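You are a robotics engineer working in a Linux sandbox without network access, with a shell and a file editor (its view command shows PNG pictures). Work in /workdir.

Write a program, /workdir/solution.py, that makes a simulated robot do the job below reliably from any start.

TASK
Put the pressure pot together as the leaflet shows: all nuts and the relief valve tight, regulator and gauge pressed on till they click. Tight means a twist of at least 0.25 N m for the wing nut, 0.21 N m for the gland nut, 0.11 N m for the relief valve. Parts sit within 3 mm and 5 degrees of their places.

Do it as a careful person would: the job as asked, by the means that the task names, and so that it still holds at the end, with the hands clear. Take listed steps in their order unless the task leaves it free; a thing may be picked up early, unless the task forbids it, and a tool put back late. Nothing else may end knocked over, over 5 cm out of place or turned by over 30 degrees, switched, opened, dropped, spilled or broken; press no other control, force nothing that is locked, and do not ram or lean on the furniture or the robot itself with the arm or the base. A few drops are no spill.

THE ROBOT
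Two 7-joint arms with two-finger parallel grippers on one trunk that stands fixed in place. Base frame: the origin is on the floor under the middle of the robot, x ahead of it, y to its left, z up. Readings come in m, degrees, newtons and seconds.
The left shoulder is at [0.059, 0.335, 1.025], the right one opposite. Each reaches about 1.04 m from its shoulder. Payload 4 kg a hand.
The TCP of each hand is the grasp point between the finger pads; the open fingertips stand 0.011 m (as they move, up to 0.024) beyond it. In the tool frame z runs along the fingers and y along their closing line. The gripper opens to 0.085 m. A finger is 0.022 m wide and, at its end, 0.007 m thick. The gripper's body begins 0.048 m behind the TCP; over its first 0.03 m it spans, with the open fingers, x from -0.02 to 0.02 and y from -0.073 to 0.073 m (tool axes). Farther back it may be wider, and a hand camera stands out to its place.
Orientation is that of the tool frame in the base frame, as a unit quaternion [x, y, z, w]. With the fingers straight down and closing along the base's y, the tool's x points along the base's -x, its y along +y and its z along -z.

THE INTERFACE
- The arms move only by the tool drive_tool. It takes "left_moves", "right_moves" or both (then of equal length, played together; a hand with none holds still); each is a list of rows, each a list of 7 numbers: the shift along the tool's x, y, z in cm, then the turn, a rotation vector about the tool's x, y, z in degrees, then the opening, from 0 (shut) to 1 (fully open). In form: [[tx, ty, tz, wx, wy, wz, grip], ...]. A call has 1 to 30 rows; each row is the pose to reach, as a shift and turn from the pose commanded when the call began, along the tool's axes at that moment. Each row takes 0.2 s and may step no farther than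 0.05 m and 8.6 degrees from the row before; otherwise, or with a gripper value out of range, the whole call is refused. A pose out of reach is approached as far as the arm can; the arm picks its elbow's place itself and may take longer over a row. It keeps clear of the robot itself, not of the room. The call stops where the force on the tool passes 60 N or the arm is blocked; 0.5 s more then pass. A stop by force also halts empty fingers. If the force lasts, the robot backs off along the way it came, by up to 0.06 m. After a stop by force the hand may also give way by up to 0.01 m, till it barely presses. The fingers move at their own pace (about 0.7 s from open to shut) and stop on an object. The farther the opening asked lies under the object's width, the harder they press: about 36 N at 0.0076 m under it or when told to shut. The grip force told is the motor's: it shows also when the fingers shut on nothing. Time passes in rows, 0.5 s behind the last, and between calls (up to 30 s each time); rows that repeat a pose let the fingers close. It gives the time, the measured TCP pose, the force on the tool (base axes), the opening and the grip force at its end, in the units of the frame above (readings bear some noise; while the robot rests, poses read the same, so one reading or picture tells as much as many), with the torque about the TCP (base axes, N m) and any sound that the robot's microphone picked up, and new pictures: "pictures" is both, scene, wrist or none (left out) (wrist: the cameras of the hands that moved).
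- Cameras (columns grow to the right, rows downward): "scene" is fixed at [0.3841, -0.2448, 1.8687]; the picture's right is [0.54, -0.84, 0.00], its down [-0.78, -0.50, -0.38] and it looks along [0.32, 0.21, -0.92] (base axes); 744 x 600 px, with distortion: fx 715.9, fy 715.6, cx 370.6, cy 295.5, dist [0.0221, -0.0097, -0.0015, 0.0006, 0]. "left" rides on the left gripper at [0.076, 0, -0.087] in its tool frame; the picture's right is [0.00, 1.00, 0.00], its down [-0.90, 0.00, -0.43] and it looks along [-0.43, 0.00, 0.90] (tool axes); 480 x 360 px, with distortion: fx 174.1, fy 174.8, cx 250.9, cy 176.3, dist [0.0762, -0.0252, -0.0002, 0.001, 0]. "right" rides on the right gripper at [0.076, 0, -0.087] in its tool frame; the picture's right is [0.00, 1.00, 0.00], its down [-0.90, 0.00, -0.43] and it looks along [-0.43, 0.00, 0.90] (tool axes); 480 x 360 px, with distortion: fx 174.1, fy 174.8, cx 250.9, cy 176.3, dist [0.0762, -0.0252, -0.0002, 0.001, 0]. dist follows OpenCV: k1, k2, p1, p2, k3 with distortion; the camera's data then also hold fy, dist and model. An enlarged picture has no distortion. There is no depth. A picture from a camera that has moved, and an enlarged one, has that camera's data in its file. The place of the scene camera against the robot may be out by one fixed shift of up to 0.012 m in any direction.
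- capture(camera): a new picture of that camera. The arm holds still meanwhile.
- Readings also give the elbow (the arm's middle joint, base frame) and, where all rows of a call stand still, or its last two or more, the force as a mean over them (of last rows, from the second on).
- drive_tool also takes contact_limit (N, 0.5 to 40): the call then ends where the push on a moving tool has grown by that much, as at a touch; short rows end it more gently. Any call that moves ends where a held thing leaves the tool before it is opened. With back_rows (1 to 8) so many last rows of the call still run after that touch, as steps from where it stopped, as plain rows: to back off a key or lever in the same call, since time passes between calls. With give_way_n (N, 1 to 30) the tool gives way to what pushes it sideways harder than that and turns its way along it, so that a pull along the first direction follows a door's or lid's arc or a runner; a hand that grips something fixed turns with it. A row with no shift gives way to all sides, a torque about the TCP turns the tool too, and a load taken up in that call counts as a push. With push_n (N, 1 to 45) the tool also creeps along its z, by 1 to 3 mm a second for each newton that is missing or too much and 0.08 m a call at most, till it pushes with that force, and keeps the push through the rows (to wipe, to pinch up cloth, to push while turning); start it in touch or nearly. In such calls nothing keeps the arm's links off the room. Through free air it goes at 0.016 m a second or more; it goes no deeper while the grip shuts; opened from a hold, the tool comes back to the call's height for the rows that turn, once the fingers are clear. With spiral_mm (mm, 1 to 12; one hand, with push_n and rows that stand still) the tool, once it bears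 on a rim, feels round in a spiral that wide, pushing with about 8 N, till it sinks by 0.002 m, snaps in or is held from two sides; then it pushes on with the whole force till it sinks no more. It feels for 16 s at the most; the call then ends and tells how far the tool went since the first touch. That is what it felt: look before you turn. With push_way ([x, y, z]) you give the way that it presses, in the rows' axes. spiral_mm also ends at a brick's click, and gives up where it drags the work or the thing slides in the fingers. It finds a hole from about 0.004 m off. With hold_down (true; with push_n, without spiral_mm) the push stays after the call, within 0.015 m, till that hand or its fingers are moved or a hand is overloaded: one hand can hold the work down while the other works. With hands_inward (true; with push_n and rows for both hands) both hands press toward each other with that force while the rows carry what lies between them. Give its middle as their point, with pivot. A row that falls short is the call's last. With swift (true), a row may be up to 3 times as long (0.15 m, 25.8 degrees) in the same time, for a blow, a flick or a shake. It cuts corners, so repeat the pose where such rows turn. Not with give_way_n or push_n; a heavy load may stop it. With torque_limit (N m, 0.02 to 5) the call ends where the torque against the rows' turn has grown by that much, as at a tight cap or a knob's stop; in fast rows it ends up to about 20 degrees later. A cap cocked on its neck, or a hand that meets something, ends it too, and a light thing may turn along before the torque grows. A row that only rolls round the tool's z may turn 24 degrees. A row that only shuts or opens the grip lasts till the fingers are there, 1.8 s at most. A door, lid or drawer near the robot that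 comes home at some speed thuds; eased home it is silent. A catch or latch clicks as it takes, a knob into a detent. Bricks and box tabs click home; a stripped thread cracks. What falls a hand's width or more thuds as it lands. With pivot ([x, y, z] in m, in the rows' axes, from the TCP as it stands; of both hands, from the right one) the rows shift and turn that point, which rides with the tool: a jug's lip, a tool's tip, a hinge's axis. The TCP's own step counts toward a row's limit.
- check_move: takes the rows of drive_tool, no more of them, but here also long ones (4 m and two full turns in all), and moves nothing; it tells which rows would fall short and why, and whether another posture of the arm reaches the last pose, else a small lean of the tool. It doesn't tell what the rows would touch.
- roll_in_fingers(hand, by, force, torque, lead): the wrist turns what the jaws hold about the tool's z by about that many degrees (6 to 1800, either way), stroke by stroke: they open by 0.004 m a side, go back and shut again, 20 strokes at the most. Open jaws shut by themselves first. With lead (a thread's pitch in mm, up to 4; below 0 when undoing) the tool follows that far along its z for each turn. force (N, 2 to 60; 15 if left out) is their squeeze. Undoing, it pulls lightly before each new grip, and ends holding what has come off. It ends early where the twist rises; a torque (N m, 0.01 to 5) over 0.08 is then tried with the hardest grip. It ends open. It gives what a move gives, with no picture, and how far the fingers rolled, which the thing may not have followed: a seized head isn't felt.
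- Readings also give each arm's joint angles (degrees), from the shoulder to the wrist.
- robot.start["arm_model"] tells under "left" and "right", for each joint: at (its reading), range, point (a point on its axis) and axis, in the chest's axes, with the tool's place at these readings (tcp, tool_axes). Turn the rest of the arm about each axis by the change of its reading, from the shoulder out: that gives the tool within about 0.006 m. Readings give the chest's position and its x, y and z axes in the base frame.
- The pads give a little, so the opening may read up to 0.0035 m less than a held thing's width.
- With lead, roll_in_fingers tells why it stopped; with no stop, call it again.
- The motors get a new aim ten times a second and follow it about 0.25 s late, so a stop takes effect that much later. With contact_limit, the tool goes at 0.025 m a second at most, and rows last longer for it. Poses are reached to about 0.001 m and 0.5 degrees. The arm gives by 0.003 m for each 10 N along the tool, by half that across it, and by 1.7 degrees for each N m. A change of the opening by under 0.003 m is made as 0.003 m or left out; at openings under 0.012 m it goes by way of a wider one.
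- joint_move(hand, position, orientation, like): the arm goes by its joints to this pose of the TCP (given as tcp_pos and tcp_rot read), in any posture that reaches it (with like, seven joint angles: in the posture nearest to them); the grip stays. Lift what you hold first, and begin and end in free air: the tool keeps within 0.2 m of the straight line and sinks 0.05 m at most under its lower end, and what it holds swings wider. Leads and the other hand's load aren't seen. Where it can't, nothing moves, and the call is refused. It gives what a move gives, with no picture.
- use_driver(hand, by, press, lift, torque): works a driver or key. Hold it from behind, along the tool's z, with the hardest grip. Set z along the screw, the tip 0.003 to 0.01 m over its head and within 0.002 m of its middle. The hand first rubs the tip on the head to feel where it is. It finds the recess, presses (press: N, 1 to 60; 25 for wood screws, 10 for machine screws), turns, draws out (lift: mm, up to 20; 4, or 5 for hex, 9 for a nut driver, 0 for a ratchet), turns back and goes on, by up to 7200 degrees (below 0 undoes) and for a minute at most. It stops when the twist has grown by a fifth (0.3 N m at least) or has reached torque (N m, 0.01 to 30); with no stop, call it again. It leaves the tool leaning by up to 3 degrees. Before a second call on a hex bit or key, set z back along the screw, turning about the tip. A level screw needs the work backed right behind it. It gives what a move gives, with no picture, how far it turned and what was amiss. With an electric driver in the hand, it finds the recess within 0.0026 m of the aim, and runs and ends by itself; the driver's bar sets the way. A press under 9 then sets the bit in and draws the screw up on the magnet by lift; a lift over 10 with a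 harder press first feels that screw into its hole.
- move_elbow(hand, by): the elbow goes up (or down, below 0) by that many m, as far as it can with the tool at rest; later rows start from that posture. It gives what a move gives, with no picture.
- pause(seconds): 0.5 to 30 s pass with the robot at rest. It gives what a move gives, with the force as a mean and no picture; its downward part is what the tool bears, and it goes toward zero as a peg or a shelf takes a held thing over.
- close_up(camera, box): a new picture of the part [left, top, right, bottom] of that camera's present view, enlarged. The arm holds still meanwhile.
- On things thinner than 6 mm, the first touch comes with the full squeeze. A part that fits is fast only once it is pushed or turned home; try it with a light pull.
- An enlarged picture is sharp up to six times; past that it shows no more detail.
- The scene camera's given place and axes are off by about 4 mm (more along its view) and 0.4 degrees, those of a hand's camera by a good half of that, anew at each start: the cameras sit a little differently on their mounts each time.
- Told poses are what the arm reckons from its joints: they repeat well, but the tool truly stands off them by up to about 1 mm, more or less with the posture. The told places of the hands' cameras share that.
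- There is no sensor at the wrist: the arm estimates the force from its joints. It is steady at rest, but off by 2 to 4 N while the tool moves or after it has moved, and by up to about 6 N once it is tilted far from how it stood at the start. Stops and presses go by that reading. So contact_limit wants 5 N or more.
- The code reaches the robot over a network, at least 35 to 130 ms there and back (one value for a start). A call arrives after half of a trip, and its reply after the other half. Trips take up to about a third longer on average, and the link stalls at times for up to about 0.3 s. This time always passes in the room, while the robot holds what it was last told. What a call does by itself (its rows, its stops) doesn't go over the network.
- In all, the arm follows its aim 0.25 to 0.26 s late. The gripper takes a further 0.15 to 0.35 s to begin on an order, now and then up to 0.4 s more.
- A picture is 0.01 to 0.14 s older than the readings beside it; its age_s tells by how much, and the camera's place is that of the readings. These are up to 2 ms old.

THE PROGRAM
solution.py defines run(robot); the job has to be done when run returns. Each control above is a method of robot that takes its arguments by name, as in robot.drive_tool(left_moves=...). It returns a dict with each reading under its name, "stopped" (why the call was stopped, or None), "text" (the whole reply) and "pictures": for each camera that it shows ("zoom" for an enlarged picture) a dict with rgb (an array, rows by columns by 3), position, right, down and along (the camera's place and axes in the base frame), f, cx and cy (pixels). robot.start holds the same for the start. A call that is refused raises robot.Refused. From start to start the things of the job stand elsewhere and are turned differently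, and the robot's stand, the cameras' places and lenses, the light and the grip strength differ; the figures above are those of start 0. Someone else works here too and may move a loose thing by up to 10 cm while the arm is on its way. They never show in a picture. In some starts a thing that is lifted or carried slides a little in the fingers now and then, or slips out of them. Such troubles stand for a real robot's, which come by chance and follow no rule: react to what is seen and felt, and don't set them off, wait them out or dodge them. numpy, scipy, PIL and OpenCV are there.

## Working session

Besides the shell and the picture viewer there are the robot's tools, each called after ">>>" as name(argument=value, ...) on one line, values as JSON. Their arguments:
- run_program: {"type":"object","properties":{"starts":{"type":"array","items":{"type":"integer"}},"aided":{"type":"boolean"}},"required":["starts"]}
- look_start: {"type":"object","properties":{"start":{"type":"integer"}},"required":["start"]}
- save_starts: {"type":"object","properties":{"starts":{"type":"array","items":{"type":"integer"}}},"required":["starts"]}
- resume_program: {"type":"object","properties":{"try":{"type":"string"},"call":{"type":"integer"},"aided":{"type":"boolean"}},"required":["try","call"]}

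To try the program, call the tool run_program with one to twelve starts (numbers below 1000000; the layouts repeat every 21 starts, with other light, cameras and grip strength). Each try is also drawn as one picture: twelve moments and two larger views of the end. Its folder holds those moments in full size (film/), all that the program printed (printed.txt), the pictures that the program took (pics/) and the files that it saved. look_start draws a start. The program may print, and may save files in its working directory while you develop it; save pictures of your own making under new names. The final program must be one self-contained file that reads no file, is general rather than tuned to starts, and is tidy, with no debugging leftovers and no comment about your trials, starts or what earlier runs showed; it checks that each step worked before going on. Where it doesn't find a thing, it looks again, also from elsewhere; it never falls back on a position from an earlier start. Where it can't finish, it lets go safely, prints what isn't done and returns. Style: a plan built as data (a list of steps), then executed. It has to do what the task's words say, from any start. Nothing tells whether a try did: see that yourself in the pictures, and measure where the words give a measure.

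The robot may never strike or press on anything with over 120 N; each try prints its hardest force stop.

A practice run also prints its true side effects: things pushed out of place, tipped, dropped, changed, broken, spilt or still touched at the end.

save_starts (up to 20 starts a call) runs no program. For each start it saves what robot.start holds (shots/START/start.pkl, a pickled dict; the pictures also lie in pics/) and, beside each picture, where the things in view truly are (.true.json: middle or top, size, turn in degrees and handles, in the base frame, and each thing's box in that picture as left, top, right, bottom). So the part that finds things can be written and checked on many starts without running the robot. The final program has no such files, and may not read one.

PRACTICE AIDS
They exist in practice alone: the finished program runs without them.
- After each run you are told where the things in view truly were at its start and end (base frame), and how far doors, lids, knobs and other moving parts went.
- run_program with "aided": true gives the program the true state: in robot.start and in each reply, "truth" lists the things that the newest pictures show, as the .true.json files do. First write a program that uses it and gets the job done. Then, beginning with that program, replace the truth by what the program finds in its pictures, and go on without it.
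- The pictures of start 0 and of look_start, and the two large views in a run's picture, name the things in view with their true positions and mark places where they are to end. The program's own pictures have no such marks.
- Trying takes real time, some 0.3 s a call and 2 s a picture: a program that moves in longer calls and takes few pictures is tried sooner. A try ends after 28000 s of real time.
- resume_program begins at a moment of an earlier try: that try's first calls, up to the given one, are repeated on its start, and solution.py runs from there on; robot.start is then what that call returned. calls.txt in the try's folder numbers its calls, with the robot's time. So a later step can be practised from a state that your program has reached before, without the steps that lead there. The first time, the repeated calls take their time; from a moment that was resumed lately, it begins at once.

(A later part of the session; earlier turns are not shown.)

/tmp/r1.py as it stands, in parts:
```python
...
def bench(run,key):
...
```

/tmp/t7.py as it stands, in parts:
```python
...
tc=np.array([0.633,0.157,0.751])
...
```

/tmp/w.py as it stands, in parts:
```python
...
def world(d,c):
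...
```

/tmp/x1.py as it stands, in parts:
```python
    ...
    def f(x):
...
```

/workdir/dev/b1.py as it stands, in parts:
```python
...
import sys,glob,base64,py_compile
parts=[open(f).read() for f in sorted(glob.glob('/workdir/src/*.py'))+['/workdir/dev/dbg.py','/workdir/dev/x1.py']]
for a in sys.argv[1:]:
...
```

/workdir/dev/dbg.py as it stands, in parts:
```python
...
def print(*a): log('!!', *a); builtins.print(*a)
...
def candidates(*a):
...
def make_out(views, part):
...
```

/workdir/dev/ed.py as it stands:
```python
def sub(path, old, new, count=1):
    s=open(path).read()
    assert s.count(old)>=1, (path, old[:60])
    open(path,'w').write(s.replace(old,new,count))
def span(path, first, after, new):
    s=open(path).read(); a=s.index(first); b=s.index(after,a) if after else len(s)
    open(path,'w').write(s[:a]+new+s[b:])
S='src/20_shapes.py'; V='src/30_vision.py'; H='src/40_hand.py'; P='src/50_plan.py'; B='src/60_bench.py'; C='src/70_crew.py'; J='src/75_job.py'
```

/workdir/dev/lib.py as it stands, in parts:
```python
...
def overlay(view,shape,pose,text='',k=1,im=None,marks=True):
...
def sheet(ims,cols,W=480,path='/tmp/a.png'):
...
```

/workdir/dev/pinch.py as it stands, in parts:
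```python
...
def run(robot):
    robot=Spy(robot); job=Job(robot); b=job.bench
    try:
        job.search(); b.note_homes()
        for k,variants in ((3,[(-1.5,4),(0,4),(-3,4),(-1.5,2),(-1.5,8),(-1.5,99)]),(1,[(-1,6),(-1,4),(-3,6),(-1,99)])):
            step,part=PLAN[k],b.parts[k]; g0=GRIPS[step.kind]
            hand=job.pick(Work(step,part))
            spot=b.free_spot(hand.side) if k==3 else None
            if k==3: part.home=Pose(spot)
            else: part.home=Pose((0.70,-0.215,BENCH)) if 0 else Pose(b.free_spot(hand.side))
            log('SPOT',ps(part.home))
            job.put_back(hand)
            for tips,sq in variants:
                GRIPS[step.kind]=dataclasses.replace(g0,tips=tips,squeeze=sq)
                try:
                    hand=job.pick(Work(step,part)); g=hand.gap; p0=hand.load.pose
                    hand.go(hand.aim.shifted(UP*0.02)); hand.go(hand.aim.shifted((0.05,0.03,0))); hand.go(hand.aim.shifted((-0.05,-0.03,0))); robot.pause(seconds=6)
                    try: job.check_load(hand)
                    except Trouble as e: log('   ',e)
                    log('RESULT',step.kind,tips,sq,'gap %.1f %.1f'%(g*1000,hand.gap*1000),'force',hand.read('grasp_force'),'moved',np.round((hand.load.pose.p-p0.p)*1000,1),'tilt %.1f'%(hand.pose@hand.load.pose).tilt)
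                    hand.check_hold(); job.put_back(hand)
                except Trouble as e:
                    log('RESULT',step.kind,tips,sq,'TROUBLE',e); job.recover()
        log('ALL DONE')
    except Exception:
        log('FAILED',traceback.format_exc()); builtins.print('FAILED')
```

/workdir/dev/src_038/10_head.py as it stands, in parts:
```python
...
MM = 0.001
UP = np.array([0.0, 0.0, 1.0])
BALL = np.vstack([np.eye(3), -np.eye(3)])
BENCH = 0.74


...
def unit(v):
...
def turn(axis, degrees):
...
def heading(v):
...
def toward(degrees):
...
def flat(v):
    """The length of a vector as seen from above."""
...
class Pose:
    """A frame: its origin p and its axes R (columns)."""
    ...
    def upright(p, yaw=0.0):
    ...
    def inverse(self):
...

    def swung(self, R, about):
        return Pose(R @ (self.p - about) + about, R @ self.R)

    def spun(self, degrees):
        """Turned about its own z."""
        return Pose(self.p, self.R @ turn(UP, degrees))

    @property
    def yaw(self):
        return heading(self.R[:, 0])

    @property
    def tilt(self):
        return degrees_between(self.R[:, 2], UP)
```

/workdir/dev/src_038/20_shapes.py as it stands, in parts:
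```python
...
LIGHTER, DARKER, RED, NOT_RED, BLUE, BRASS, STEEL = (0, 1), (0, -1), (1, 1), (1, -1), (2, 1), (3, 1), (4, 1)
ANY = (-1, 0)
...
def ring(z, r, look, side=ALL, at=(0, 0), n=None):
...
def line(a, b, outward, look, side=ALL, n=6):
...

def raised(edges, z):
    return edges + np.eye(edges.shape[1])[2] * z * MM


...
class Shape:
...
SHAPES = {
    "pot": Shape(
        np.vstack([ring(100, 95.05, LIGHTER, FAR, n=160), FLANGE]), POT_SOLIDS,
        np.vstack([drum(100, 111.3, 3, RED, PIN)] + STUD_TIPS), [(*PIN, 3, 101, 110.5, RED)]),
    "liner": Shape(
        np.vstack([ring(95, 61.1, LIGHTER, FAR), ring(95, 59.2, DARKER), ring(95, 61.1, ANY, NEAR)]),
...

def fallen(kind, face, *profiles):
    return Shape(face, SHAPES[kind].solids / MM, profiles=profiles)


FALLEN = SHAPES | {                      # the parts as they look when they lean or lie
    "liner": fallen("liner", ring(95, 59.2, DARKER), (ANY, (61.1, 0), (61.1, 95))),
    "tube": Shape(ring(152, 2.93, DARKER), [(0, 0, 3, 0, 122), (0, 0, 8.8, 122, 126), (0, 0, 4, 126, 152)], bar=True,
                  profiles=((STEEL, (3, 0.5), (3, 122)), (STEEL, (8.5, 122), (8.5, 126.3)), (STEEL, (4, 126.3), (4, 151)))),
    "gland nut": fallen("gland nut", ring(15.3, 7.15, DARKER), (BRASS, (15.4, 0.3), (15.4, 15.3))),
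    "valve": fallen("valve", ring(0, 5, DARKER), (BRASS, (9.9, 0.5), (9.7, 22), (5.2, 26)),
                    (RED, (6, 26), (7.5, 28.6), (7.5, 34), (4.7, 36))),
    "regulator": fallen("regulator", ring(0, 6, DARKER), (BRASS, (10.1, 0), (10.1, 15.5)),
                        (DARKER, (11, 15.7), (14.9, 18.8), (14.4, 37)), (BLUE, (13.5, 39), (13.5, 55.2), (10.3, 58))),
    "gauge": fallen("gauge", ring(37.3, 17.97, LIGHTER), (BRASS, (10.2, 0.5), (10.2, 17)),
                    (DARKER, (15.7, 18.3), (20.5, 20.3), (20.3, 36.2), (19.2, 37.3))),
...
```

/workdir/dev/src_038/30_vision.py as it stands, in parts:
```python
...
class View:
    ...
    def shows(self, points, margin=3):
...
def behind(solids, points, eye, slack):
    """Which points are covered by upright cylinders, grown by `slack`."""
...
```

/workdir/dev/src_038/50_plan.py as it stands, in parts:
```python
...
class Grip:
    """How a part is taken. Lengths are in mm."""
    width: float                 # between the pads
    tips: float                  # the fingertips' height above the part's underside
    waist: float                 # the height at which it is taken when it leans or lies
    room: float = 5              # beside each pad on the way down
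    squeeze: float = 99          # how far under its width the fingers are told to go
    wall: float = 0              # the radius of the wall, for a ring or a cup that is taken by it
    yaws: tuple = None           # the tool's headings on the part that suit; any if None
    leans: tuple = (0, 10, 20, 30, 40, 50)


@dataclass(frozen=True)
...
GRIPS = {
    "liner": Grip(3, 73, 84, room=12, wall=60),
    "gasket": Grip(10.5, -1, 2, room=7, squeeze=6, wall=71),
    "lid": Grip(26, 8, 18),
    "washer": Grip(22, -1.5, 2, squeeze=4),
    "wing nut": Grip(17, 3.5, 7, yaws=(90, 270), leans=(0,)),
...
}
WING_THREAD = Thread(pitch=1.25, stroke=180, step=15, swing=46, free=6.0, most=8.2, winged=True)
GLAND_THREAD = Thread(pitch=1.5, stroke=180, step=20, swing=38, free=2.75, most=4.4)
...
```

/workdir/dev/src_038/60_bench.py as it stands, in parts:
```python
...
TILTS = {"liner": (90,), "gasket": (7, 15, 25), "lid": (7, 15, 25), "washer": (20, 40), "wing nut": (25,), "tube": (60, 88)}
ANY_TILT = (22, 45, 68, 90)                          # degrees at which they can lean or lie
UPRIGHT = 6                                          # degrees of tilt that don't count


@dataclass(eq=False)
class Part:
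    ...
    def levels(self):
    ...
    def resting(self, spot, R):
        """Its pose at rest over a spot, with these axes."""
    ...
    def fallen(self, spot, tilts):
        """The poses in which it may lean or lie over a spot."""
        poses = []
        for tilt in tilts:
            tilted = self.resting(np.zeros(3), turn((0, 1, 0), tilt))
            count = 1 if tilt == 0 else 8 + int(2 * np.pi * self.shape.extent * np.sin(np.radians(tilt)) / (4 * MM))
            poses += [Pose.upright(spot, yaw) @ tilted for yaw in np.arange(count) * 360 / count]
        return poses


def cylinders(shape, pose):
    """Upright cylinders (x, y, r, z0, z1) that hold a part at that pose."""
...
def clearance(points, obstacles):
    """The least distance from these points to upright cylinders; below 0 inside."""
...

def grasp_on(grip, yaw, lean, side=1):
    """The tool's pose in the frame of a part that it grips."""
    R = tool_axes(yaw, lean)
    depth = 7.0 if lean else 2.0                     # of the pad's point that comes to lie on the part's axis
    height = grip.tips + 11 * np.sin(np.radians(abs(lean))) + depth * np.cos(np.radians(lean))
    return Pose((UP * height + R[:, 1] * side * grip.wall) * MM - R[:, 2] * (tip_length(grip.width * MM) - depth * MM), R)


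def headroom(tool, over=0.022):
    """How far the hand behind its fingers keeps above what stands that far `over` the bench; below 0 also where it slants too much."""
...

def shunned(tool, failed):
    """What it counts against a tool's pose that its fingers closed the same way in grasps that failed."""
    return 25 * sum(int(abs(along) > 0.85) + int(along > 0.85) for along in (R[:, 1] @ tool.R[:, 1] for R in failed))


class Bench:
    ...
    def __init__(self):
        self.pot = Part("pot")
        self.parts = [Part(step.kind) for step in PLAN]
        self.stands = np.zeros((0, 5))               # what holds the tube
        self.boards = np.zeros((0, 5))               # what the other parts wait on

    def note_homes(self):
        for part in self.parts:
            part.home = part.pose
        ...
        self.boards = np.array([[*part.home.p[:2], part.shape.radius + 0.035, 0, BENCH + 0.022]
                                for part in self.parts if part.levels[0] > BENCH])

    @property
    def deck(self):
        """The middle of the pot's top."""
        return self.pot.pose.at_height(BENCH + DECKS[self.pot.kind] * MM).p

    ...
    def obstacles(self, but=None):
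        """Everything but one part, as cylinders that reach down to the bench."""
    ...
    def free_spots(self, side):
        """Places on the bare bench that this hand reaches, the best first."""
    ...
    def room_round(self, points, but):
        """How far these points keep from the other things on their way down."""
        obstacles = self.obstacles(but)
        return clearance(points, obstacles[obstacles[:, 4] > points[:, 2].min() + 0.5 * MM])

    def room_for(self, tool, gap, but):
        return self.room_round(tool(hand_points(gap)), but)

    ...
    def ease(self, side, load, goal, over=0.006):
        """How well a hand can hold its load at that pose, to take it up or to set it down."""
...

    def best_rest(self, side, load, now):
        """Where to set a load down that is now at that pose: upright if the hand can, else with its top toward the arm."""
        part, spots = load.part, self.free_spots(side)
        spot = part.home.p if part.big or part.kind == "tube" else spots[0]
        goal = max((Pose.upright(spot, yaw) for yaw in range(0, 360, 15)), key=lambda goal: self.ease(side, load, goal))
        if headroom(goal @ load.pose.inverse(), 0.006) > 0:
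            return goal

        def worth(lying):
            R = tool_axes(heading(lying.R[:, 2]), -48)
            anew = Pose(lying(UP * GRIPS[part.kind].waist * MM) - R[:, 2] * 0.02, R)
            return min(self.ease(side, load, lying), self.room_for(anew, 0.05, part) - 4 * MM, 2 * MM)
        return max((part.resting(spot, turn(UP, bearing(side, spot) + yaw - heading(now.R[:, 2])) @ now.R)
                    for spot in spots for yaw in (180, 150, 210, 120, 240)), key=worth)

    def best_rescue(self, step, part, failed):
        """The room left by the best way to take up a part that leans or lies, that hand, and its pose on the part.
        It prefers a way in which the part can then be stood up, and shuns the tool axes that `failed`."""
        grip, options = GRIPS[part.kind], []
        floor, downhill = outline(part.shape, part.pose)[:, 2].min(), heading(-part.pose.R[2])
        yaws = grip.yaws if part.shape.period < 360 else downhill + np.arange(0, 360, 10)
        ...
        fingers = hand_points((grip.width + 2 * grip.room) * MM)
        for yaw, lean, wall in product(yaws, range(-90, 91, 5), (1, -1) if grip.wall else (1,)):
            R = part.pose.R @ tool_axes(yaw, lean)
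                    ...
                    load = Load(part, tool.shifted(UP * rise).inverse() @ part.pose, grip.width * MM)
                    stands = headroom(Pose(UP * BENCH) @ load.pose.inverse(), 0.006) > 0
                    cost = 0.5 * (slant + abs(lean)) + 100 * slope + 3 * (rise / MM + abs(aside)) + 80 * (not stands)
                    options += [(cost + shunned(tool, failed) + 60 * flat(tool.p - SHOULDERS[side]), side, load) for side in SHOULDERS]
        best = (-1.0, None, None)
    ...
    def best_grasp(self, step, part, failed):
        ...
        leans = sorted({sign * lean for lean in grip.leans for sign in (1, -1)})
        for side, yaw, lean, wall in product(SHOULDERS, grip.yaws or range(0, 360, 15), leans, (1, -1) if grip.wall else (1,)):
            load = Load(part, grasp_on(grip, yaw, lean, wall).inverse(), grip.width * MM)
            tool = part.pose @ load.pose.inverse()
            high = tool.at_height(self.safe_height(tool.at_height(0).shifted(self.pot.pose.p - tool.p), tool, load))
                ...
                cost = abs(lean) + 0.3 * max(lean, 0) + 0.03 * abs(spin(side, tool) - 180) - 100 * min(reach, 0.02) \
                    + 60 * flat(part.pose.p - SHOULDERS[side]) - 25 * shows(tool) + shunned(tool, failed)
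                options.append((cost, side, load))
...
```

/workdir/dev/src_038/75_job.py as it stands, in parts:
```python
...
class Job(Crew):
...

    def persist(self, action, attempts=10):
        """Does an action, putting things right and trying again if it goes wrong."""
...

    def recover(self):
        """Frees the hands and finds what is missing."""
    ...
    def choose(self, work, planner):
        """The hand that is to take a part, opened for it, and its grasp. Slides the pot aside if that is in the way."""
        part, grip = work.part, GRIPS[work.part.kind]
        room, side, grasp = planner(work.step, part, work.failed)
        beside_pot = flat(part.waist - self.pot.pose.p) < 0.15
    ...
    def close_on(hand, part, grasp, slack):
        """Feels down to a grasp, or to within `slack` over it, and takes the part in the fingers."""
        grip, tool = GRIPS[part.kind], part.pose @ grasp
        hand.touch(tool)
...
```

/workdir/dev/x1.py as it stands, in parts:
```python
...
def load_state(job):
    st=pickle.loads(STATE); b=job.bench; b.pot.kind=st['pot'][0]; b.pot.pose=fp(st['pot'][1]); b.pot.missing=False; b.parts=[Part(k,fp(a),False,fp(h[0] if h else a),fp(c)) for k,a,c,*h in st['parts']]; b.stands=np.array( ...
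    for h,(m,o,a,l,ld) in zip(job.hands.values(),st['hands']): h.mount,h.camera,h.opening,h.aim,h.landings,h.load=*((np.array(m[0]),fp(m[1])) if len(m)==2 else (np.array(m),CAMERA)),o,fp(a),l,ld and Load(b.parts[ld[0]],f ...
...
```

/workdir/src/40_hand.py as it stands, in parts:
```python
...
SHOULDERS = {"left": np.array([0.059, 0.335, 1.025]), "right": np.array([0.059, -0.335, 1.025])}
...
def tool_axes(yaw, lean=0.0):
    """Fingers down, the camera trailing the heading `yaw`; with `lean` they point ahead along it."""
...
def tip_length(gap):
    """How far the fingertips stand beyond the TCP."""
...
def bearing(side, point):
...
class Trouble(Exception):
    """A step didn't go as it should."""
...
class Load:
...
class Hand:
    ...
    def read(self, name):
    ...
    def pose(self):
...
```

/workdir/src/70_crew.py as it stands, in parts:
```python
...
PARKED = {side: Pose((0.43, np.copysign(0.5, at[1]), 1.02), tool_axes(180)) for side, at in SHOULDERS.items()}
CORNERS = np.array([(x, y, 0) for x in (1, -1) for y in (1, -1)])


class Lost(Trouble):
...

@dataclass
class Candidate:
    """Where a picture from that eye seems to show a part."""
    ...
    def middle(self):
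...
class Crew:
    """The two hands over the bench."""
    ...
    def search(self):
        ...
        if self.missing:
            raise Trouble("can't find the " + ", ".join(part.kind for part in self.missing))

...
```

View /tmp/a.png

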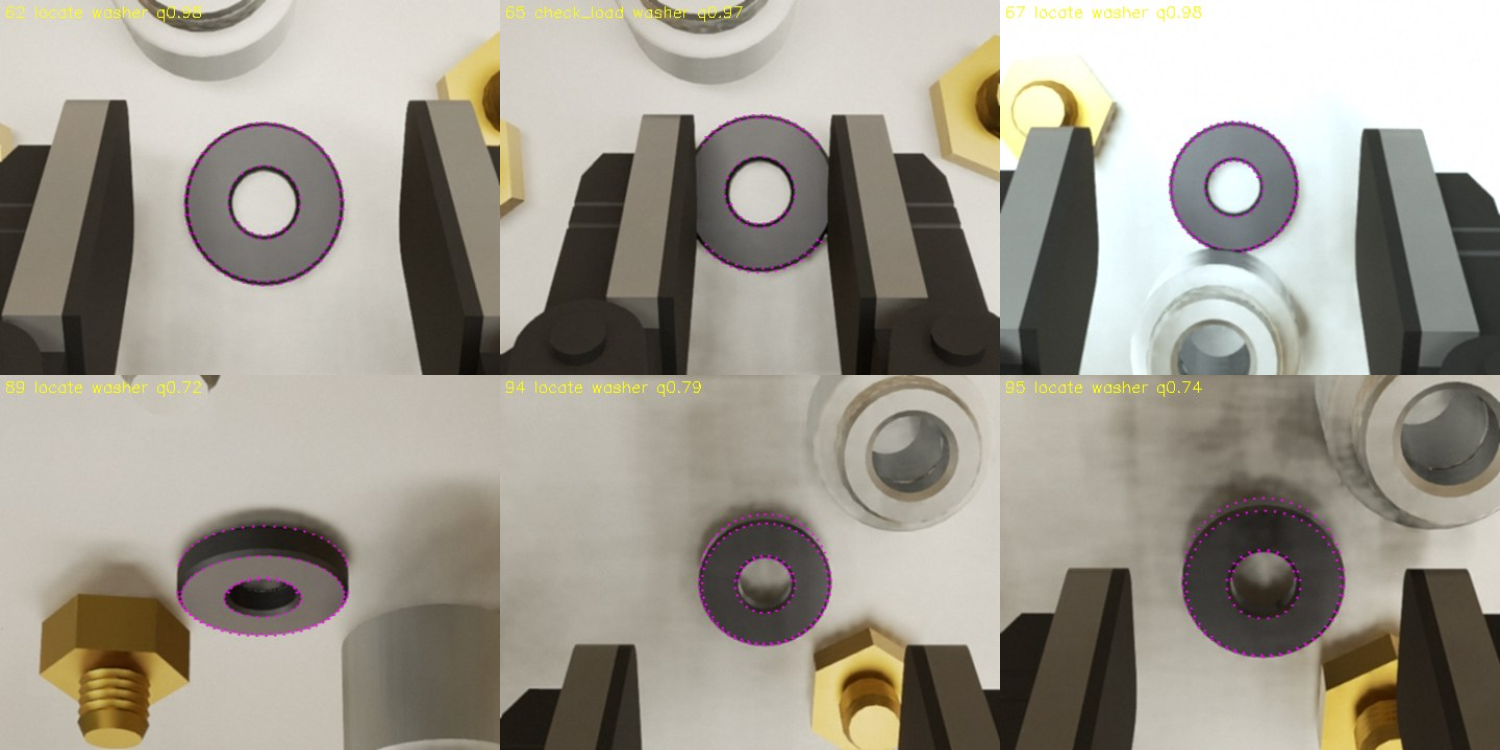

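```bash
cd /workdir; python3 - <<'EOF'
exec(open('dev/ed.py').read())
# ---- shapes
sub(S,'''def raised(edges, z):''','''def wing_outlines():
    """Round the wings' upper faces, as a wing nut lies."""
    corners = [(8.3, 3), (14.6, 5.7), (19, 14.2), (15.6, 19.7), (9.5, 17.7), (8, 11.2)]
    return np.vstack([line((-2, s * r0, z0), (-2, s * r1, z1), (0, s * (z1 - z0), r0 - r1), ANY, n=6)
                      for s in (1, -1) for (r0, z0), (r1, z1) in zip(corners, corners[1:])])


def raised(edges, z):''')
sub(S,'''def fallen(kind, face, *profiles):
    return Shape(face, SHAPES[kind].solids / MM, profiles=profiles)
''','''def fallen(kind, faces, *profiles, **more):
    return Shape(np.vstack(faces), SHAPES[kind].solids / MM, profiles=profiles, **more)
''')
sub(S,'''fallen("liner", ring(95, 59.2, DARKER), (ANY, (61.1, 0), (61.1, 95))),
''','''fallen("liner", [ring(95, 59.2, DARKER)], (ANY, (61.1, 0), (61.1, 95))),
    "wing nut": fallen("wing nut", [ring(10.3, 4.31, DARKER), ring(0, 4.31, DARKER)], (ANY, (8.3, 0.5), (8, 10.8)),
                       marks=wing_outlines(), sketch=wing_outlines(), period=180.0),
''')
sub(S,'''fallen("gland nut", ring(15.3, 7.15, DARKER), (BRASS, (15.4, 0.3), (15.4, 15.3))),''','''fallen("gland nut", [ring(15.3, 7.15, DARKER), ring(0, 10.9, ANY)], (BRASS, (15.4, 0.3), (15.4, 15.3))),''')
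sub(S,'ring(0, 5, DARKER), (BRASS','[ring(0, 5, DARKER)], (BRASS')
sub(S,'ring(0, 6, DARKER), (BRASS','[ring(0, 6, DARKER)], (BRASS')
sub(S,'''fallen("gauge", ring(37.3, 17.97, LIGHTER), (BRASS''','''fallen("gauge", [ring(37.3, 17.97, LIGHTER), ring(0, 5.2, DARKER)], (BRASS''')
# ---- plan
sub(P,'''    leans: tuple = (0, 10, 20, 30, 40, 50)
''','''    leans: tuple = (0, 10, 20, 30, 40, 50)
    asides: tuple = (0,)         # how far off the pads' middle it may be held
''')
sub(P,'''Grip(22, -1.5, 2, squeeze=4),''','''Grip(22, -1.5, 2, squeeze=4, leans=(0, 10, 20), asides=(0, 6, -6)),''')
sub(P,'''WING_THREAD = ''','''ACROSS_WINGS = Grip(37, 8, 13, yaws=(0, 10, 20, 160, 170, 180, 190, 200, 340, 350))      # for a wing nut that lies
WING_THREAD = ''')
# ---- bench
span(B,'TILTS = ','UPRIGHT = ','''ANY_TILT = (22, 45, 68, 90)                          # degrees at which they can lean or lie
TILTS = {"liner": (90,), "gasket": (7, 15, 25), "lid": (7, 15, 25), "washer": (20, 40), "wing nut": (25, 90, 126),
         "tube": (60, 88), "gland nut": (*ANY_TILT, 180), "gauge": (*ANY_TILT, 180)}
STEADY = {"wing nut": 24, "gland nut": 15}           # degrees of tilt from which they drop back upright
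''')
sub(B,'''    @property
    def waist(self):
        return self.pose(UP * GRIPS[self.kind].waist * MM)
''','''    @property
    def grip(self):
        return ACROSS_WINGS if self.kind == "wing nut" and abs(self.pose.R[2, 0]) > 0.6 else GRIPS[self.kind]

    @property
    def waist(self):
        return self.pose(UP * self.grip.waist * MM)
''')
sub(B,"count = 1 if tilt == 0 else","count = 1 if tilt % 180 == 0 else")
sub(B,'''def grasp_on(grip, yaw, lean, side=1):''','''def rim_of(middle, along, length, width):
    """The rim of a low board, as upright cylinders."""
    corners = Pose.upright(middle, heading(along))(CORNERS * [length / 2 - 0.01, width / 2 - 0.01, 0])
    return [[x, y, 0.01, 0, BENCH + 0.007] for a, b in zip(corners[[0, 1, 3, 2]], corners[[1, 3, 2, 0]])
            for x, y, _ in np.linspace(a, b, int(flat(a - b) / 0.01))]


def grasp_on(grip, yaw, lean, side=1, aside=0):''')
sub(B,'''    return Pose((UP * height + R[:, 1] * side * grip.wall) * MM - R[:, 2] * (tip_length(grip.width * MM) - depth * MM), R)
''','''    pad = UP * height + R[:, 1] * side * grip.wall + toward(yaw) * aside
    return Pose(pad * MM - R[:, 2] * (tip_length(grip.width * MM) - depth * MM), R)
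''')
sub(B,'''def shunned(tool, failed):''','''def righted(load, now):
    """The most upright axes with which a hand can leave its load, now at that pose, on the bench."""
    steady = STEADY.get(load.part.kind, 0)
    for tilt in sorted({0, steady / 2, steady, *(90,) * (now.tilt > 110)}):
        R = turn((0, 1, 0), tilt) @ turn(UP, -heading(load.pose.R[2]))
        if headroom(load.part.resting(UP * BENCH, R) @ load.pose.inverse(), 0.006) > 0:
            return R
    return now.R


def shunned(tool, failed):''')
sub(B,'''        self.boards = np.zeros((0, 5))               # what the other parts wait on
''','''        self.boards = np.zeros((0, 5))               # what the other parts wait on
        self.rims = np.zeros((0, 5))                 # of those boards, going by the parts on them
''')
sub(B,'''                                for part in self.parts if part.levels[0] > BENCH])
''','''                                for part in self.parts if part.levels[0] > BENCH])
        nuts, (tube, gauge) = (np.array([part.home.p * [1, 1, 0] for part in self.parts if part.kind in kinds])
                               for kinds in (("washer", "wing nut"), ("tube", "gauge")))
        self.rims = np.array(rim_of(nuts.mean(0), np.linalg.svd(nuts - nuts.mean(0))[2][0], 0.2, 0.11)
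                             + rim_of(tube + unit(gauge - tube) * 0.12, gauge - tube, 0.29, 0.07))
''')
span(B,'''        obstacles = self.obstacles(but)
        return clearance''','    def room_for','''        things, rims = (clearance(points, solids[solids[:, 4] > points[:, 2].min() + 0.5 * MM])
                        for solids in (self.obstacles(but), self.rims))
        return min(things, max(rims, rims / 10))

''')
span(B,'    def best_rest(self','    def best_rescue','''    def best_rest(self, side, load, now):
        """Where to set a load down that is now at that pose: upright if the hand can, else with its top toward the arm."""
        part, spots, axes = load.part, self.free_spots(side), righted(load, now)
        if Pose(R=axes).tilt <= STEADY.get(part.kind, 0) + 1:
            spot = part.home.p if part.big or part.kind == "tube" else spots[0]
            goals = (part.resting(spot, turn(UP, yaw) @ axes) for yaw in range(0, 360, 15))
            return max(goals, key=lambda goal: self.ease(side, load, goal))

        def worth(lying):
            R = tool_axes(heading(lying.R[:, 2]), -48)
            anew = Pose(lying(UP * GRIPS[part.kind].waist * MM) - R[:, 2] * 0.02, R)
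            return min(self.ease(side, load, lying), self.room_for(anew, 0.05, part) - 4 * MM, 2 * MM)
        return max((part.resting(spot, turn(UP, bearing(side, spot) + yaw - heading(axes[:, 2])) @ axes)
                    for spot in spots for yaw in (180, 150, 210, 120, 240, 100, 260)), key=worth)

''')
sub(B,'''        grip, options = GRIPS[part.kind], []
        floor,''','''        grip, options = part.grip, []
        floor,''')
sub(B,"product(yaws, range(-90, 91, 5),","product(yaws, range(-175, 181, 5),")
sub(B,'''                    stands = headroom(Pose(UP * BENCH) @ load.pose.inverse(), 0.006) > 0
                    cost = 0.5 * (slant + abs(lean)) + 100 * slope + 3 * (rise / MM + abs(aside)) + 80 * (not stands)
''','''                    left = Pose(R=righted(load, part.pose)).tilt
                    cost = 0.5 * (slant + abs(lean)) + 100 * slope + 3 * (rise / MM + abs(aside)) + 0.3 * left + 60 * (left > 30)
''')
sub(B,'''        for side, yaw, lean, wall in product(SHOULDERS, grip.yaws or range(0, 360, 15), leans, (1, -1) if grip.wall else (1,)):
            load = Load(part, grasp_on(grip, yaw, lean, wall).inverse(), grip.width * MM)
''','''        yaws, walls = grip.yaws or range(0, 360, 15), (1, -1) if grip.wall else (1,)
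        for side, yaw, lean, wall, aside in product(SHOULDERS, yaws, leans, walls, grip.asides):
            load = Load(part, grasp_on(grip, yaw, lean, wall, aside).inverse(), grip.width * MM)
''')
sub(B,"+ 60 * flat(part.pose.p - SHOULDERS[side]) - 25 * shows(tool) + shunned(tool, failed)","+ 60 * flat(part.pose.p - SHOULDERS[side]) - 25 * shows(tool) + shunned(tool, failed) + 5 * abs(aside)")
sub(C,"CORNERS = np.array([(x, y, 0) for x in (1, -1) for y in (1, -1)])\n","")
sub('src/10_head.py',"BENCH = 0.74\n","CORNERS = np.array([(x, y, 0) for x in (1, -1) for y in (1, -1)])\nBENCH = 0.74\n")
sub(J,"part, grip = work.part, GRIPS[work.part.kind]\n        room,","part, grip = work.part, work.part.grip\n        room,")
sub(J,"grip, tool = GRIPS[part.kind], part.pose @ grasp","grip, tool = part.grip, part.pose @ grasp")
sub(C,'''@dataclass
class Candidate:''','''class Gone(Trouble):
    """A thing isn't to be seen anywhere on the bench."""


@dataclass
class Candidate:''')
sub(C,'''raise Trouble("can't find the "''','''raise Gone("can't find the "''')
span(J,'    def persist(','    def recover(','''    def persist(self, action):
        """Does an action, putting things right and trying again if it goes wrong."""
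        troubles = []
        while len(troubles) < 12 and sum(isinstance(trouble, Gone) for trouble in troubles) < 2:
            try:
                if troubles:
                    self.recover()
                return action()
            except Trouble as trouble:
                print(f"trouble: {trouble}")
                troubles.append(trouble)
        raise troubles[-1]

''')
sub('dev/x1.py',"b.boards=np.array(st.get('boards',b.boards))","b.note_homes()")
EOF
cat /tmp/r1.py /tmp/r2.py; cat > /tmp/k4.py <<'EOF'
exec(open('/tmp/w.py').read().split('def one')[0])
Hd=pickle.load(open('/workdir/dev/hard.pkl','rb'))
def one(i):
    h=Hd[i]; kind=h['kind']; t=h['looks'][0][2]; c=dict(t=t); tc=np.array(t['centre']); part=Part(kind); part.home=Pose(); out=[]; t0=time.time()
    wide=[l for l in h['looks'] if 'candidates' in l[1]['who']]; close=[l for l in h['looks'] if 'examine' in l[1]['who'][:2]]
    keys=set()
    for px,d,_ in wide:
        key=(*np.round(d['told'][0],2),round(d['pic']['cx']),round(d['pic']['cy']))
        if key in keys or len(keys)>2: continue
        keys.add(key); v,S,pot=world(d,c)
        crew=Crew.__new__(Crew); crew.look=lambda *a:v
        F=sorted(crew.candidates(None,[part],np.array([tc[0]+0.03,tc[1]-0.02,BENCH]),0.125),key=lambda f:-f.score)
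        F=[f for f in F if not behind(S,f.middle[None]-UP*0.004,f.eye,3*MM)[0] or flat(f.middle-tc)<0.012]
        T=[f for f in F if flat(f.middle-tc)<0.012]; N=[f for f in F if flat(f.middle-tc)>=0.012]
        out.append('px%.2f true %s false %s'%(px*1000,'%.2f t%.0f'%(T[0].score,T[0].pose.tilt) if T else '-','%.2f'%N[0].score if N else '-'))
    im=None
    if close:
        V=[world(l[1],c)[0] for l in sorted(close,key=lambda l:l[1]['n'])[:3]]
        part.pose=part.resting(np.array([tc[0]+0.004,tc[1]-0.005,BENCH+0.005]),turn((0,1,0),t['tilt']))
        s=make_out(V,part); sh=FALLEN[kind]
        out.append('MADE %d views q%.2f t%.0f roll%.0f d%s'%(len(V),s.quality,s.pose.tilt,np.degrees(np.arcsin(s.pose.R[2,1])),np.round((s.pose(sh.middle)-tc)*1000,1))); im=overlay(V[0],sh,s.pose,'%d q%.2f'%(i,s.quality))
    return '%d %s %s t%d: '%(i,h['run'],kind,t['tilt'])+' | '.join(out)+' %.0fs'%(time.time()-t0),im
if __name__=='__main__':
    with Pool(2) as p: R=p.map(one,[int(a) for a in sys.argv[1:]],chunksize=1)
    print('\n'.join(r[0] for r in R)); sheet([r[1] for r in R if r[1] is not None][:12],4,400)
EOF
export OMP_NUM_THREADS=1 OPENBLAS_NUM_THREADS=1; python3 /tmp/k4.py 0 1 2 3 4 5 6 7 8
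```

```text
exec(open('/workdir/dev/lib.py').read())
def bench(run,key):
    st=pickle.load(open('/workdir/runs/%s/state_%s.pkl'%(run,key),'rb')); fp=lambda t: None if t is None else Pose(*t)
    b=Bench(); b.pot.kind=st['pot'][0]; b.pot.pose=fp(st['pot'][1]); b.pot.missing=False; b.parts=[Part(k,fp(a),False,fp(h[0] if h else a),fp(c)) for k,a,c,*h in st['parts']]; b.stands=np.array(st['stands']); b.boards=np.array(st['boards']); return b
def say(b,step,part,failed=[]):
    t=time.time(); room,side,g=b.best_rescue(step,part,failed)
    if g is None: print('none'); return
    tool=part.pose@g; ld=Load(part,g.inverse(),GRIPS[part.kind].width*MM)
    print(part.kind,'room %.1f'%(room*1000),side,'slant %.0f lean %.0f slope %.2f'%(180-tool.tilt,180-g.tilt,tool.R[2,1]),'waist in tool',np.round(tool.inverse()(part.waist)*1000,1),'seat %.1f'%(b.best_seat(step,side,ld)[0]*1000),'%.1fs'%(time.time()-t))
def lean(p,tilt,az): return Pose(np.array(p)*MM,turn(UP,az)@turn((0,1,0),tilt))
if __name__=='__main__':
    b=bench('037_start134',13); p=[q for q in b.parts if q.kind=='regulator'][0]; p.pose=lean((653,54,756),90,-102); st=PLAN[-1]
    say(b,st,p); s=b.best_spot(p); print(b.pot.pose.p,s,b.spot_margin(b.pot.pose.p,p),b.spot_margin(s,p)); b.pot.pose=Pose(s,b.pot.pose.R); say(b,st,p)
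    b=bench('035_start134',3); W=[q for q in b.parts if q.kind=='washer']; p=min(W,key=lambda q:flat(q.pose.p-[0.526,-0.168,0])); print([ps(q.pose) for q in b.parts if q.kind=='wing nut'])
    for az in (-60,120): p.pose=lean((598.6,-224.8,754.3),31,az); say(b,PLAN[3],p)
    b=bench('035_start134',9); p=[q for q in b.parts if q.kind=='tube'][0]
    for az in range(0,360,45): p.pose=p.resting(np.array([0.68,0.2,0.74]),lean((0,0,0),88,az).R); print(az,end=' '); say(b,PLAN[9],p)
src=open('/tmp/r1.py').read(); exec(src[:src.index("if __name__")])
from multiprocessing import Pool
import os
def chain(a):
    run,key,seed=a; rng=np.random.default_rng(seed*100+key+int(run[-3:])); b=bench(run,key); step=PLAN[key]; t0=time.time()
    part=[q for q in b.parts if q.kind==step.kind and not q.seat][0]; home=part.pose.p; pot=b.pot.pose.p; way=np.sign(home[1]-pot[1])
    via=pot+toward(way*40)*0.15
    for _ in range(500):
        s=rng.uniform(0,1.1); spot=home+(via-home)*s+rng.normal(0,0.025,3); spot[2]=BENCH
        pose=part.resting(spot,turn(UP,rng.uniform(0,360))@turn((0,1,0),88))
        ax=pose(np.outer(np.linspace(0,1,12),UP*part.shape.height)); O=np.vstack([b.stands*[1,1,.7,1,1],b.solids(part)]); O=O[O[:,3]<BENCH+0.03]
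        if spot[0]>FRONT+0.02 and clearance(ax,O)>min(part.shape.radius,0.015): break
    part.pose=pose; out='%s %-9s (%.0f %.0f) az%4.0f:'%(run[-3:],step.kind,*(spot[:2]*1000),heading(pose.R[:,2])); grip=GRIPS[step.kind]
    for n in range(4):
        planner=b.best_rescue if part.pose.tilt>6 else b.best_grasp
        room,side,g=planner(step,part,[])
        if room<-1.5*MM or room<1.5*MM and flat(part.waist-b.pot.pose.p)<0.15:
            s=b.best_spot(part)
            if not b.spot_margin(b.pot.pose.p,part)>min(b.spot_margin(s,part)-2.5*MM,0.012): out+=' pot->(%.0f %.0f)'%tuple(s[:2]*1000); b.pot.pose=Pose(s,b.pot.pose.R); room,side,g=planner(step,part,[])
        if room<(-1.5 if part.pose.tilt<6 else -5)*MM: return out+' NO ROOM %.0f'%(room*1000)
        out+=' %s r%.0f l%.0f'%(side[0],room*1000,180-g.tilt)
        if part.pose.tilt<=6: return out+' ok %.0fs'%(time.time()-t0)
        ld=Load(part,g.inverse(),grip.width*MM); now=part.pose; part.pose=None
        if step.kind=='tube' and b.best_seat(step,side,ld)[0]>0: return out+' direct ok %.0fs'%(time.time()-t0)
        goal=b.best_rest(side,ld,now); out+=' ->(%.0f %.0f t%.0f e%.0f)'%(*(goal(part.shape.middle)[:2]*1000),goal.tilt,b.ease(side,ld,goal)*1000); part.pose=goal
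    return out+' LOOP'
if __name__=='__main__':
    T=[(os.path.basename(r),k,s) for r in sorted(glob.glob('/workdir/runs/035_*')) for k in map(int,sys.argv[2:]) for s in (int(sys.argv[1]),) if os.path.exists(r+'/state_%d.pkl'%k)]
    with Pool(2) as p: print('\n'.join(p.map(chain,T,chunksize=1)))
0 147 wing nut t90: px0.97 true 0.25 t25 false 0.19 | px0.97 true 0.40 t91 false 0.34 | px1.06 true 0.31 t27 false 0.34 6s
1 148 wing nut t126: px0.80 true 0.46 t127 false 0.27 | px0.96 true 0.21 t0 false 0.30 | px0.98 true 0.42 t126 false 0.43 | MADE 3 views q0.67 t126 roll-0 d[ 0.7 -0.4  1.9] 16s
2 149 wing nut t90: px0.80 true 0.37 t90 false 0.25 | px0.97 true 0.48 t87 false 0.26 | px1.02 true - false - 5s
3 153 wing nut t90: px0.92 true 0.36 t94 false 0.25 | px0.92 true 0.33 t97 false 0.25 | px0.98 true 0.41 t92 false 0.24 | MADE 3 views q0.56 t89 roll13 d[0.7 1.  1.7] 16s
4 147 gauge t180: px0.96 true 0.60 t176 false 0.14 | px0.97 true 0.66 t175 false 0.14 | px0.97 true 0.66 t178 false 0.20 | MADE 3 views q0.73 t180 roll0 d[-0.5 -0.6  2.6] 20s
5 150 gauge t180: px0.78 true 0.70 t176 false 0.18 | px0.78 true 0.79 t176 false 0.23 | px0.78 true 0.80 t177 false 0.23 | MADE 3 views q0.77 t180 roll-0 d[-0.1 -0.1  1.8] 21s
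6 151 gauge t180: px0.79 true 0.61 t178 false 0.19 | px0.79 true 0.60 t178 false 0.20 | px0.80 true 0.70 t176 false 0.29 | MADE 3 views q0.78 t180 roll-0 d[-0.8  0.6  1.5] 25s
7 154 gauge t180: px0.78 true 0.74 t176 false 0.19 | px0.78 true 0.71 t177 false 0.18 | px0.79 true 0.65 t176 false 0.24 | MADE 3 views q0.64 t180 roll-0 d[0.1 0.2 1.3] 24s
8 148 gland nut t180: px0.68 true - false - | px0.79 true - false - | MADE 3 views q0.00 t0 roll0 d[-19.6 -40.1  -4.9] 8s
```

View /tmp/a.png

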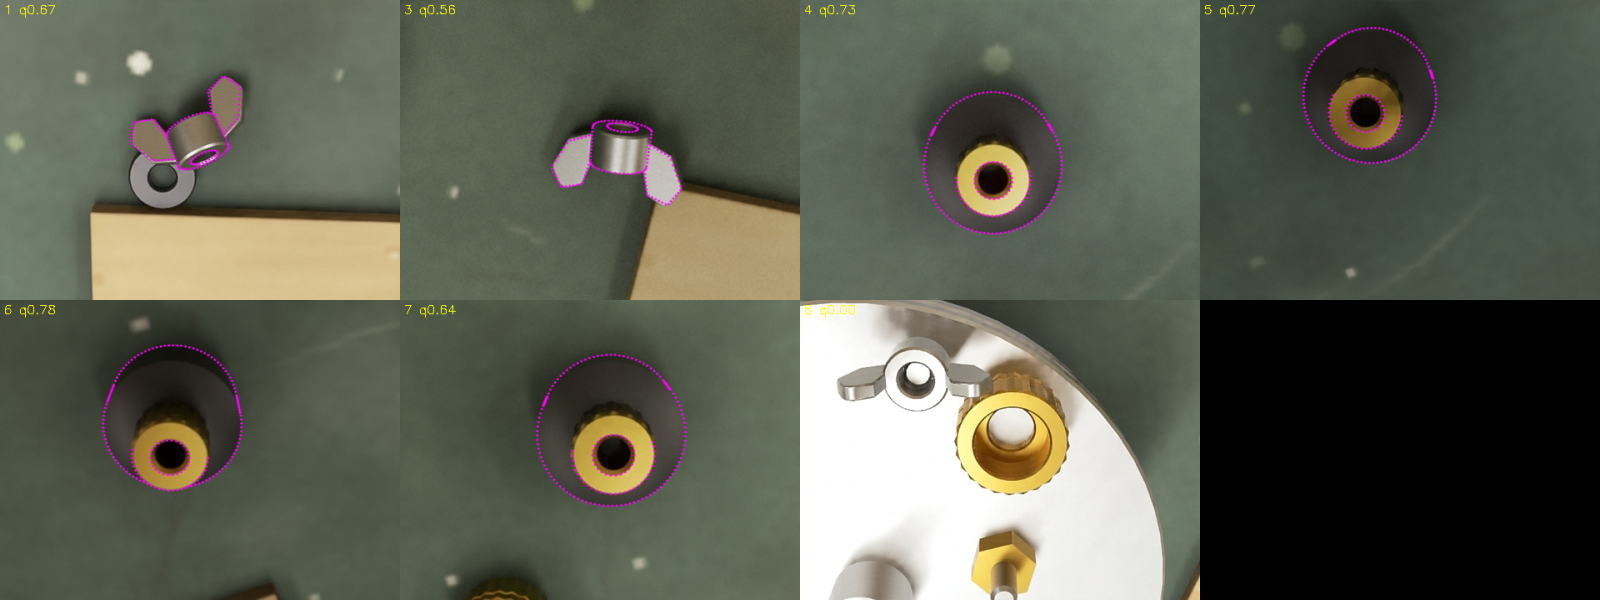

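```bash
cd /workdir; export OMP_NUM_THREADS=1 OPENBLAS_NUM_THREADS=1; python3 - <<'EOF'
exec(open('dev/ed.py').read())
R='''
def renote(b):
    poses=[p.pose for p in b.parts]
    for p in b.parts: p.pose=p.home
    b.note_homes()
    for p,q in zip(b.parts,poses): p.pose=q
'''
for f in ('dev/x1.py','/tmp/r1.py'): sub(f,'b.note_homes()','renote(b)')
open('dev/x1.py','a').write(R); open('dev/lib.py','a').write(R)
EOF
(TILT=90 python3 /tmp/r2.py 1 6; TILT=126 python3 /tmp/r2.py 1 7; TILT=180 python3 /tmp/r2.py 1 10 12) 2>&1 | tail -50
```

```text
134 wing nut  (673 -119) az-173: pot->(555 -8) r r3 l95 s6 ->(720 -200 t90 e6) r r6 l45 s45 ->(720 -200 t0 e4) r r19 l0 ok 14s
135 wing nut  (684 -148) az  80: r r5 l80 s10 ->(570 -460 t24 e1) r r19 l0 ok 1s
137 wing nut  (664 -140) az 104: r r5 l95 s6 ->(570 -480 t90 e6) r r6 l45 s45 ->(570 -480 t0 e5) r r18 l0 ok 8s
138 wing nut  (611 -245) az  89: r r4 l80 s10 ->(720 -200 t24 e1) r r17 l0 ok 1s
139 wing nut  (645 -116) az 175: pot->(555 20) r r6 l95 s5 ->(720 -220 t90 e6) r r6 l45 s45 ->(720 -220 t0 e4) r r19 l0 ok 20s
140 wing nut  (618 -188) az -83: r r4 l80 s10 ->(570 -460 t24 e1) r r19 l0 ok 1s
142 wing nut  (706 -144) az -85: r r5 l80 s11 ->(570 -460 t24 e1) r r19 l0 ok 1s
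143 wing nut  (744 -103) az -49: r r4 l80 s11 ->(555 -460 t24 e1) r r19 l0 ok 1s
144 wing nut  (619 -207) az   8: r r-0 l80 s10 ->(570 -480 t24 e1) r r19 l0 ok 5s
134 wing nut  (656 -178) az  80: r r5 l125 s8 ->(600 -440 t90 e6) r r5 l80 s10 ->(720 -220 t24 e1) r r19 l0 ok 6s
135 wing nut  (580 -241) az 133: r r2 l125 s8 ->(570 -460 t90 e6) r r4 l80 s10 ->(570 -460 t24 e1) r r19 l0 ok 5s
137 wing nut  (661 -300) az  89: r r5 l125 s1 ->(570 -480 t90 e6) r r4 l80 s10 ->(570 -480 t24 e1) r r19 l0 ok 4s
138 wing nut  (641 -161) az 175: r r3 l140 s14 ->(720 -200 t126 e5) r r5 l125 s1 ->(570 -480 t90 e6) r r4 l80 s10 ->(720 -200 t24 e1) r r19 l0 ok 9s
139 wing nut  (608 -230) az -83: r r5 l125 s1 ->(720 -220 t90 e3) r r5 l80 s10 ->(720 -220 t24 e1) r r19 l0 ok 5s
140 wing nut  (649 -92) az 154: pot->(555 104) r r6 l125 s1 ->(555 -460 t90 e6) r r4 l80 s10 ->(675 -80 t24 e1) r r19 l0 ok 10s
142 wing nut  (748 -99) az -49: r r5 l135 s9 ->(570 -460 t90 e5) r r5 l80 s10 ->(570 -460 t24 e1) r r19 l0 ok 4s
143 wing nut  (611 -242) az   8: r r1 l145 s19 ->(615 -500 t90 e1) r r5 l80 s10 ->(555 -460 t24 e1) r r19 l0 ok 5s
144 wing nut  (669 -132) az-143: pot->(575 40) r r6 l125 s1 ->(570 -480 t90 e6) r r4 l80 s10 ->(570 -480 t24 e1) r r19 l0 ok 7s
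134 gland nut (606 172) az  89: l r0 l160 s20 ->(705 180 t180 e5) l r5 l145 s35 ->(690 380 t90 e1) l r5 l40 s50 ->(705 180 t0 e5) l r9 l0 ok 73s
134 gauge     (593 48) az -83: pot->(660 -120) l r3 l145 s35 ->(690 380 t90 e1) l r5 l40 s50 ->(705 180 t0 e5) NO ROOM -25
135 gland nut (627 258) az 175: l r3 l180 s0 ->(720 200 t180 e6) l r5 l145 s35 ->(690 420 t90 e-2) l r5 l40 s50 ->(720 200 t0 e5) l r9 l0 ok 19s
135 gauge     (641 149) az 154: l r3 l175 s5 ->(720 200 t180 e5) l r5 l145 s35 ->(690 420 t90 e1) l r5 l40 s50 ->(720 200 t0 e5) l r11 l0 ok 18s
137 gland nut (652 178) az 154: l r5 l145 s35 ->(690 280 t90 e1) l r5 l40 s50 ->(705 180 t0 e5) l r9 l0 ok 7s
137 gauge     (762 76) az -49: l r5 l145 s35 ->(690 280 t90 e1) l r5 l40 s50 ->(705 180 t0 e5) l r11 l0 ok 5s
138 gland nut (738 169) az -85: l r4 l145 s35 ->(690 380 t90 e1) l r5 l40 s50 ->(705 260 t0 e5) l r9 l0 ok 9s
138 gauge     (582 115) az   8: pot->(660 -120) r r2 l135 s45 ->(585 -480 t90 e6) r r5 l40 s50 ->(585 -480 t0 e6) r r11 l0 ok 103s
139 gland nut (758 43) az -49: l r5 l145 s35 ->(705 340 t90 e-11) l r5 l40 s50 ->(705 200 t0 e5) l r9 l0 ok 7s
139 gauge     (651 117) az-143: l r5 l145 s35 ->(705 340 t90 e-5) l r5 l40 s50 ->(705 200 t0 e5) l r11 l0 ok 5s
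140 gland nut (592 274) az   8: l r-1 l170 s10 ->(705 160 t180 e5) l r5 l145 s35 ->(705 320 t90 e-11) l r5 l40 s50 ->(705 160 t0 e5) l r9 l0 ok 51s
140 gauge     (633 136) az 160: l r4 l145 s35 ->(705 320 t90 e-5) l r5 l40 s50 ->(705 160 t0 e5) l r6 l0 ok 5s
142 gland nut (630 191) az 160: l r-1 l180 s0 ->(720 280 t180 e6) l r5 l145 s35 ->(675 460 t90 e1) l r5 l40 s50 ->(720 280 t0 e5) l r9 l0 ok 71s
142 gauge     (630 59) az-152: pot->(560 -120) l r4 l145 s35 ->(690 440 t90 e1) l r5 l40 s50 ->(720 280 t0 e5) l r25 l10 ok 86s
143 gland nut (664 134) az -56: l r3 l145 s35 ->(675 480 t90 e1) l r5 l40 s50 ->(720 260 t0 e5) l r9 l0 ok 7s
143 gauge     (634 112) az-145: l r3 l165 s15 ->(720 260 t180 e5) l r5 l145 s35 ->(675 480 t90 e1) l r5 l40 s50 ->(720 260 t0 e5) l r18 l0 ok 70s
144 gland nut (641 165) az-152: l r4 l180 s0 ->(720 480 t180 e6) l r5 l145 s35 ->(690 460 t90 e-8) l r5 l40 s50 ->(720 480 t0 e5) l r9 l0 ok 24s
144 gauge     (652 151) az  53: l r2 l145 s35 ->(690 460 t90 e-2) l r5 l40 s50 ->(720 480 t0 e5) l r4 l0 ok 5s
```

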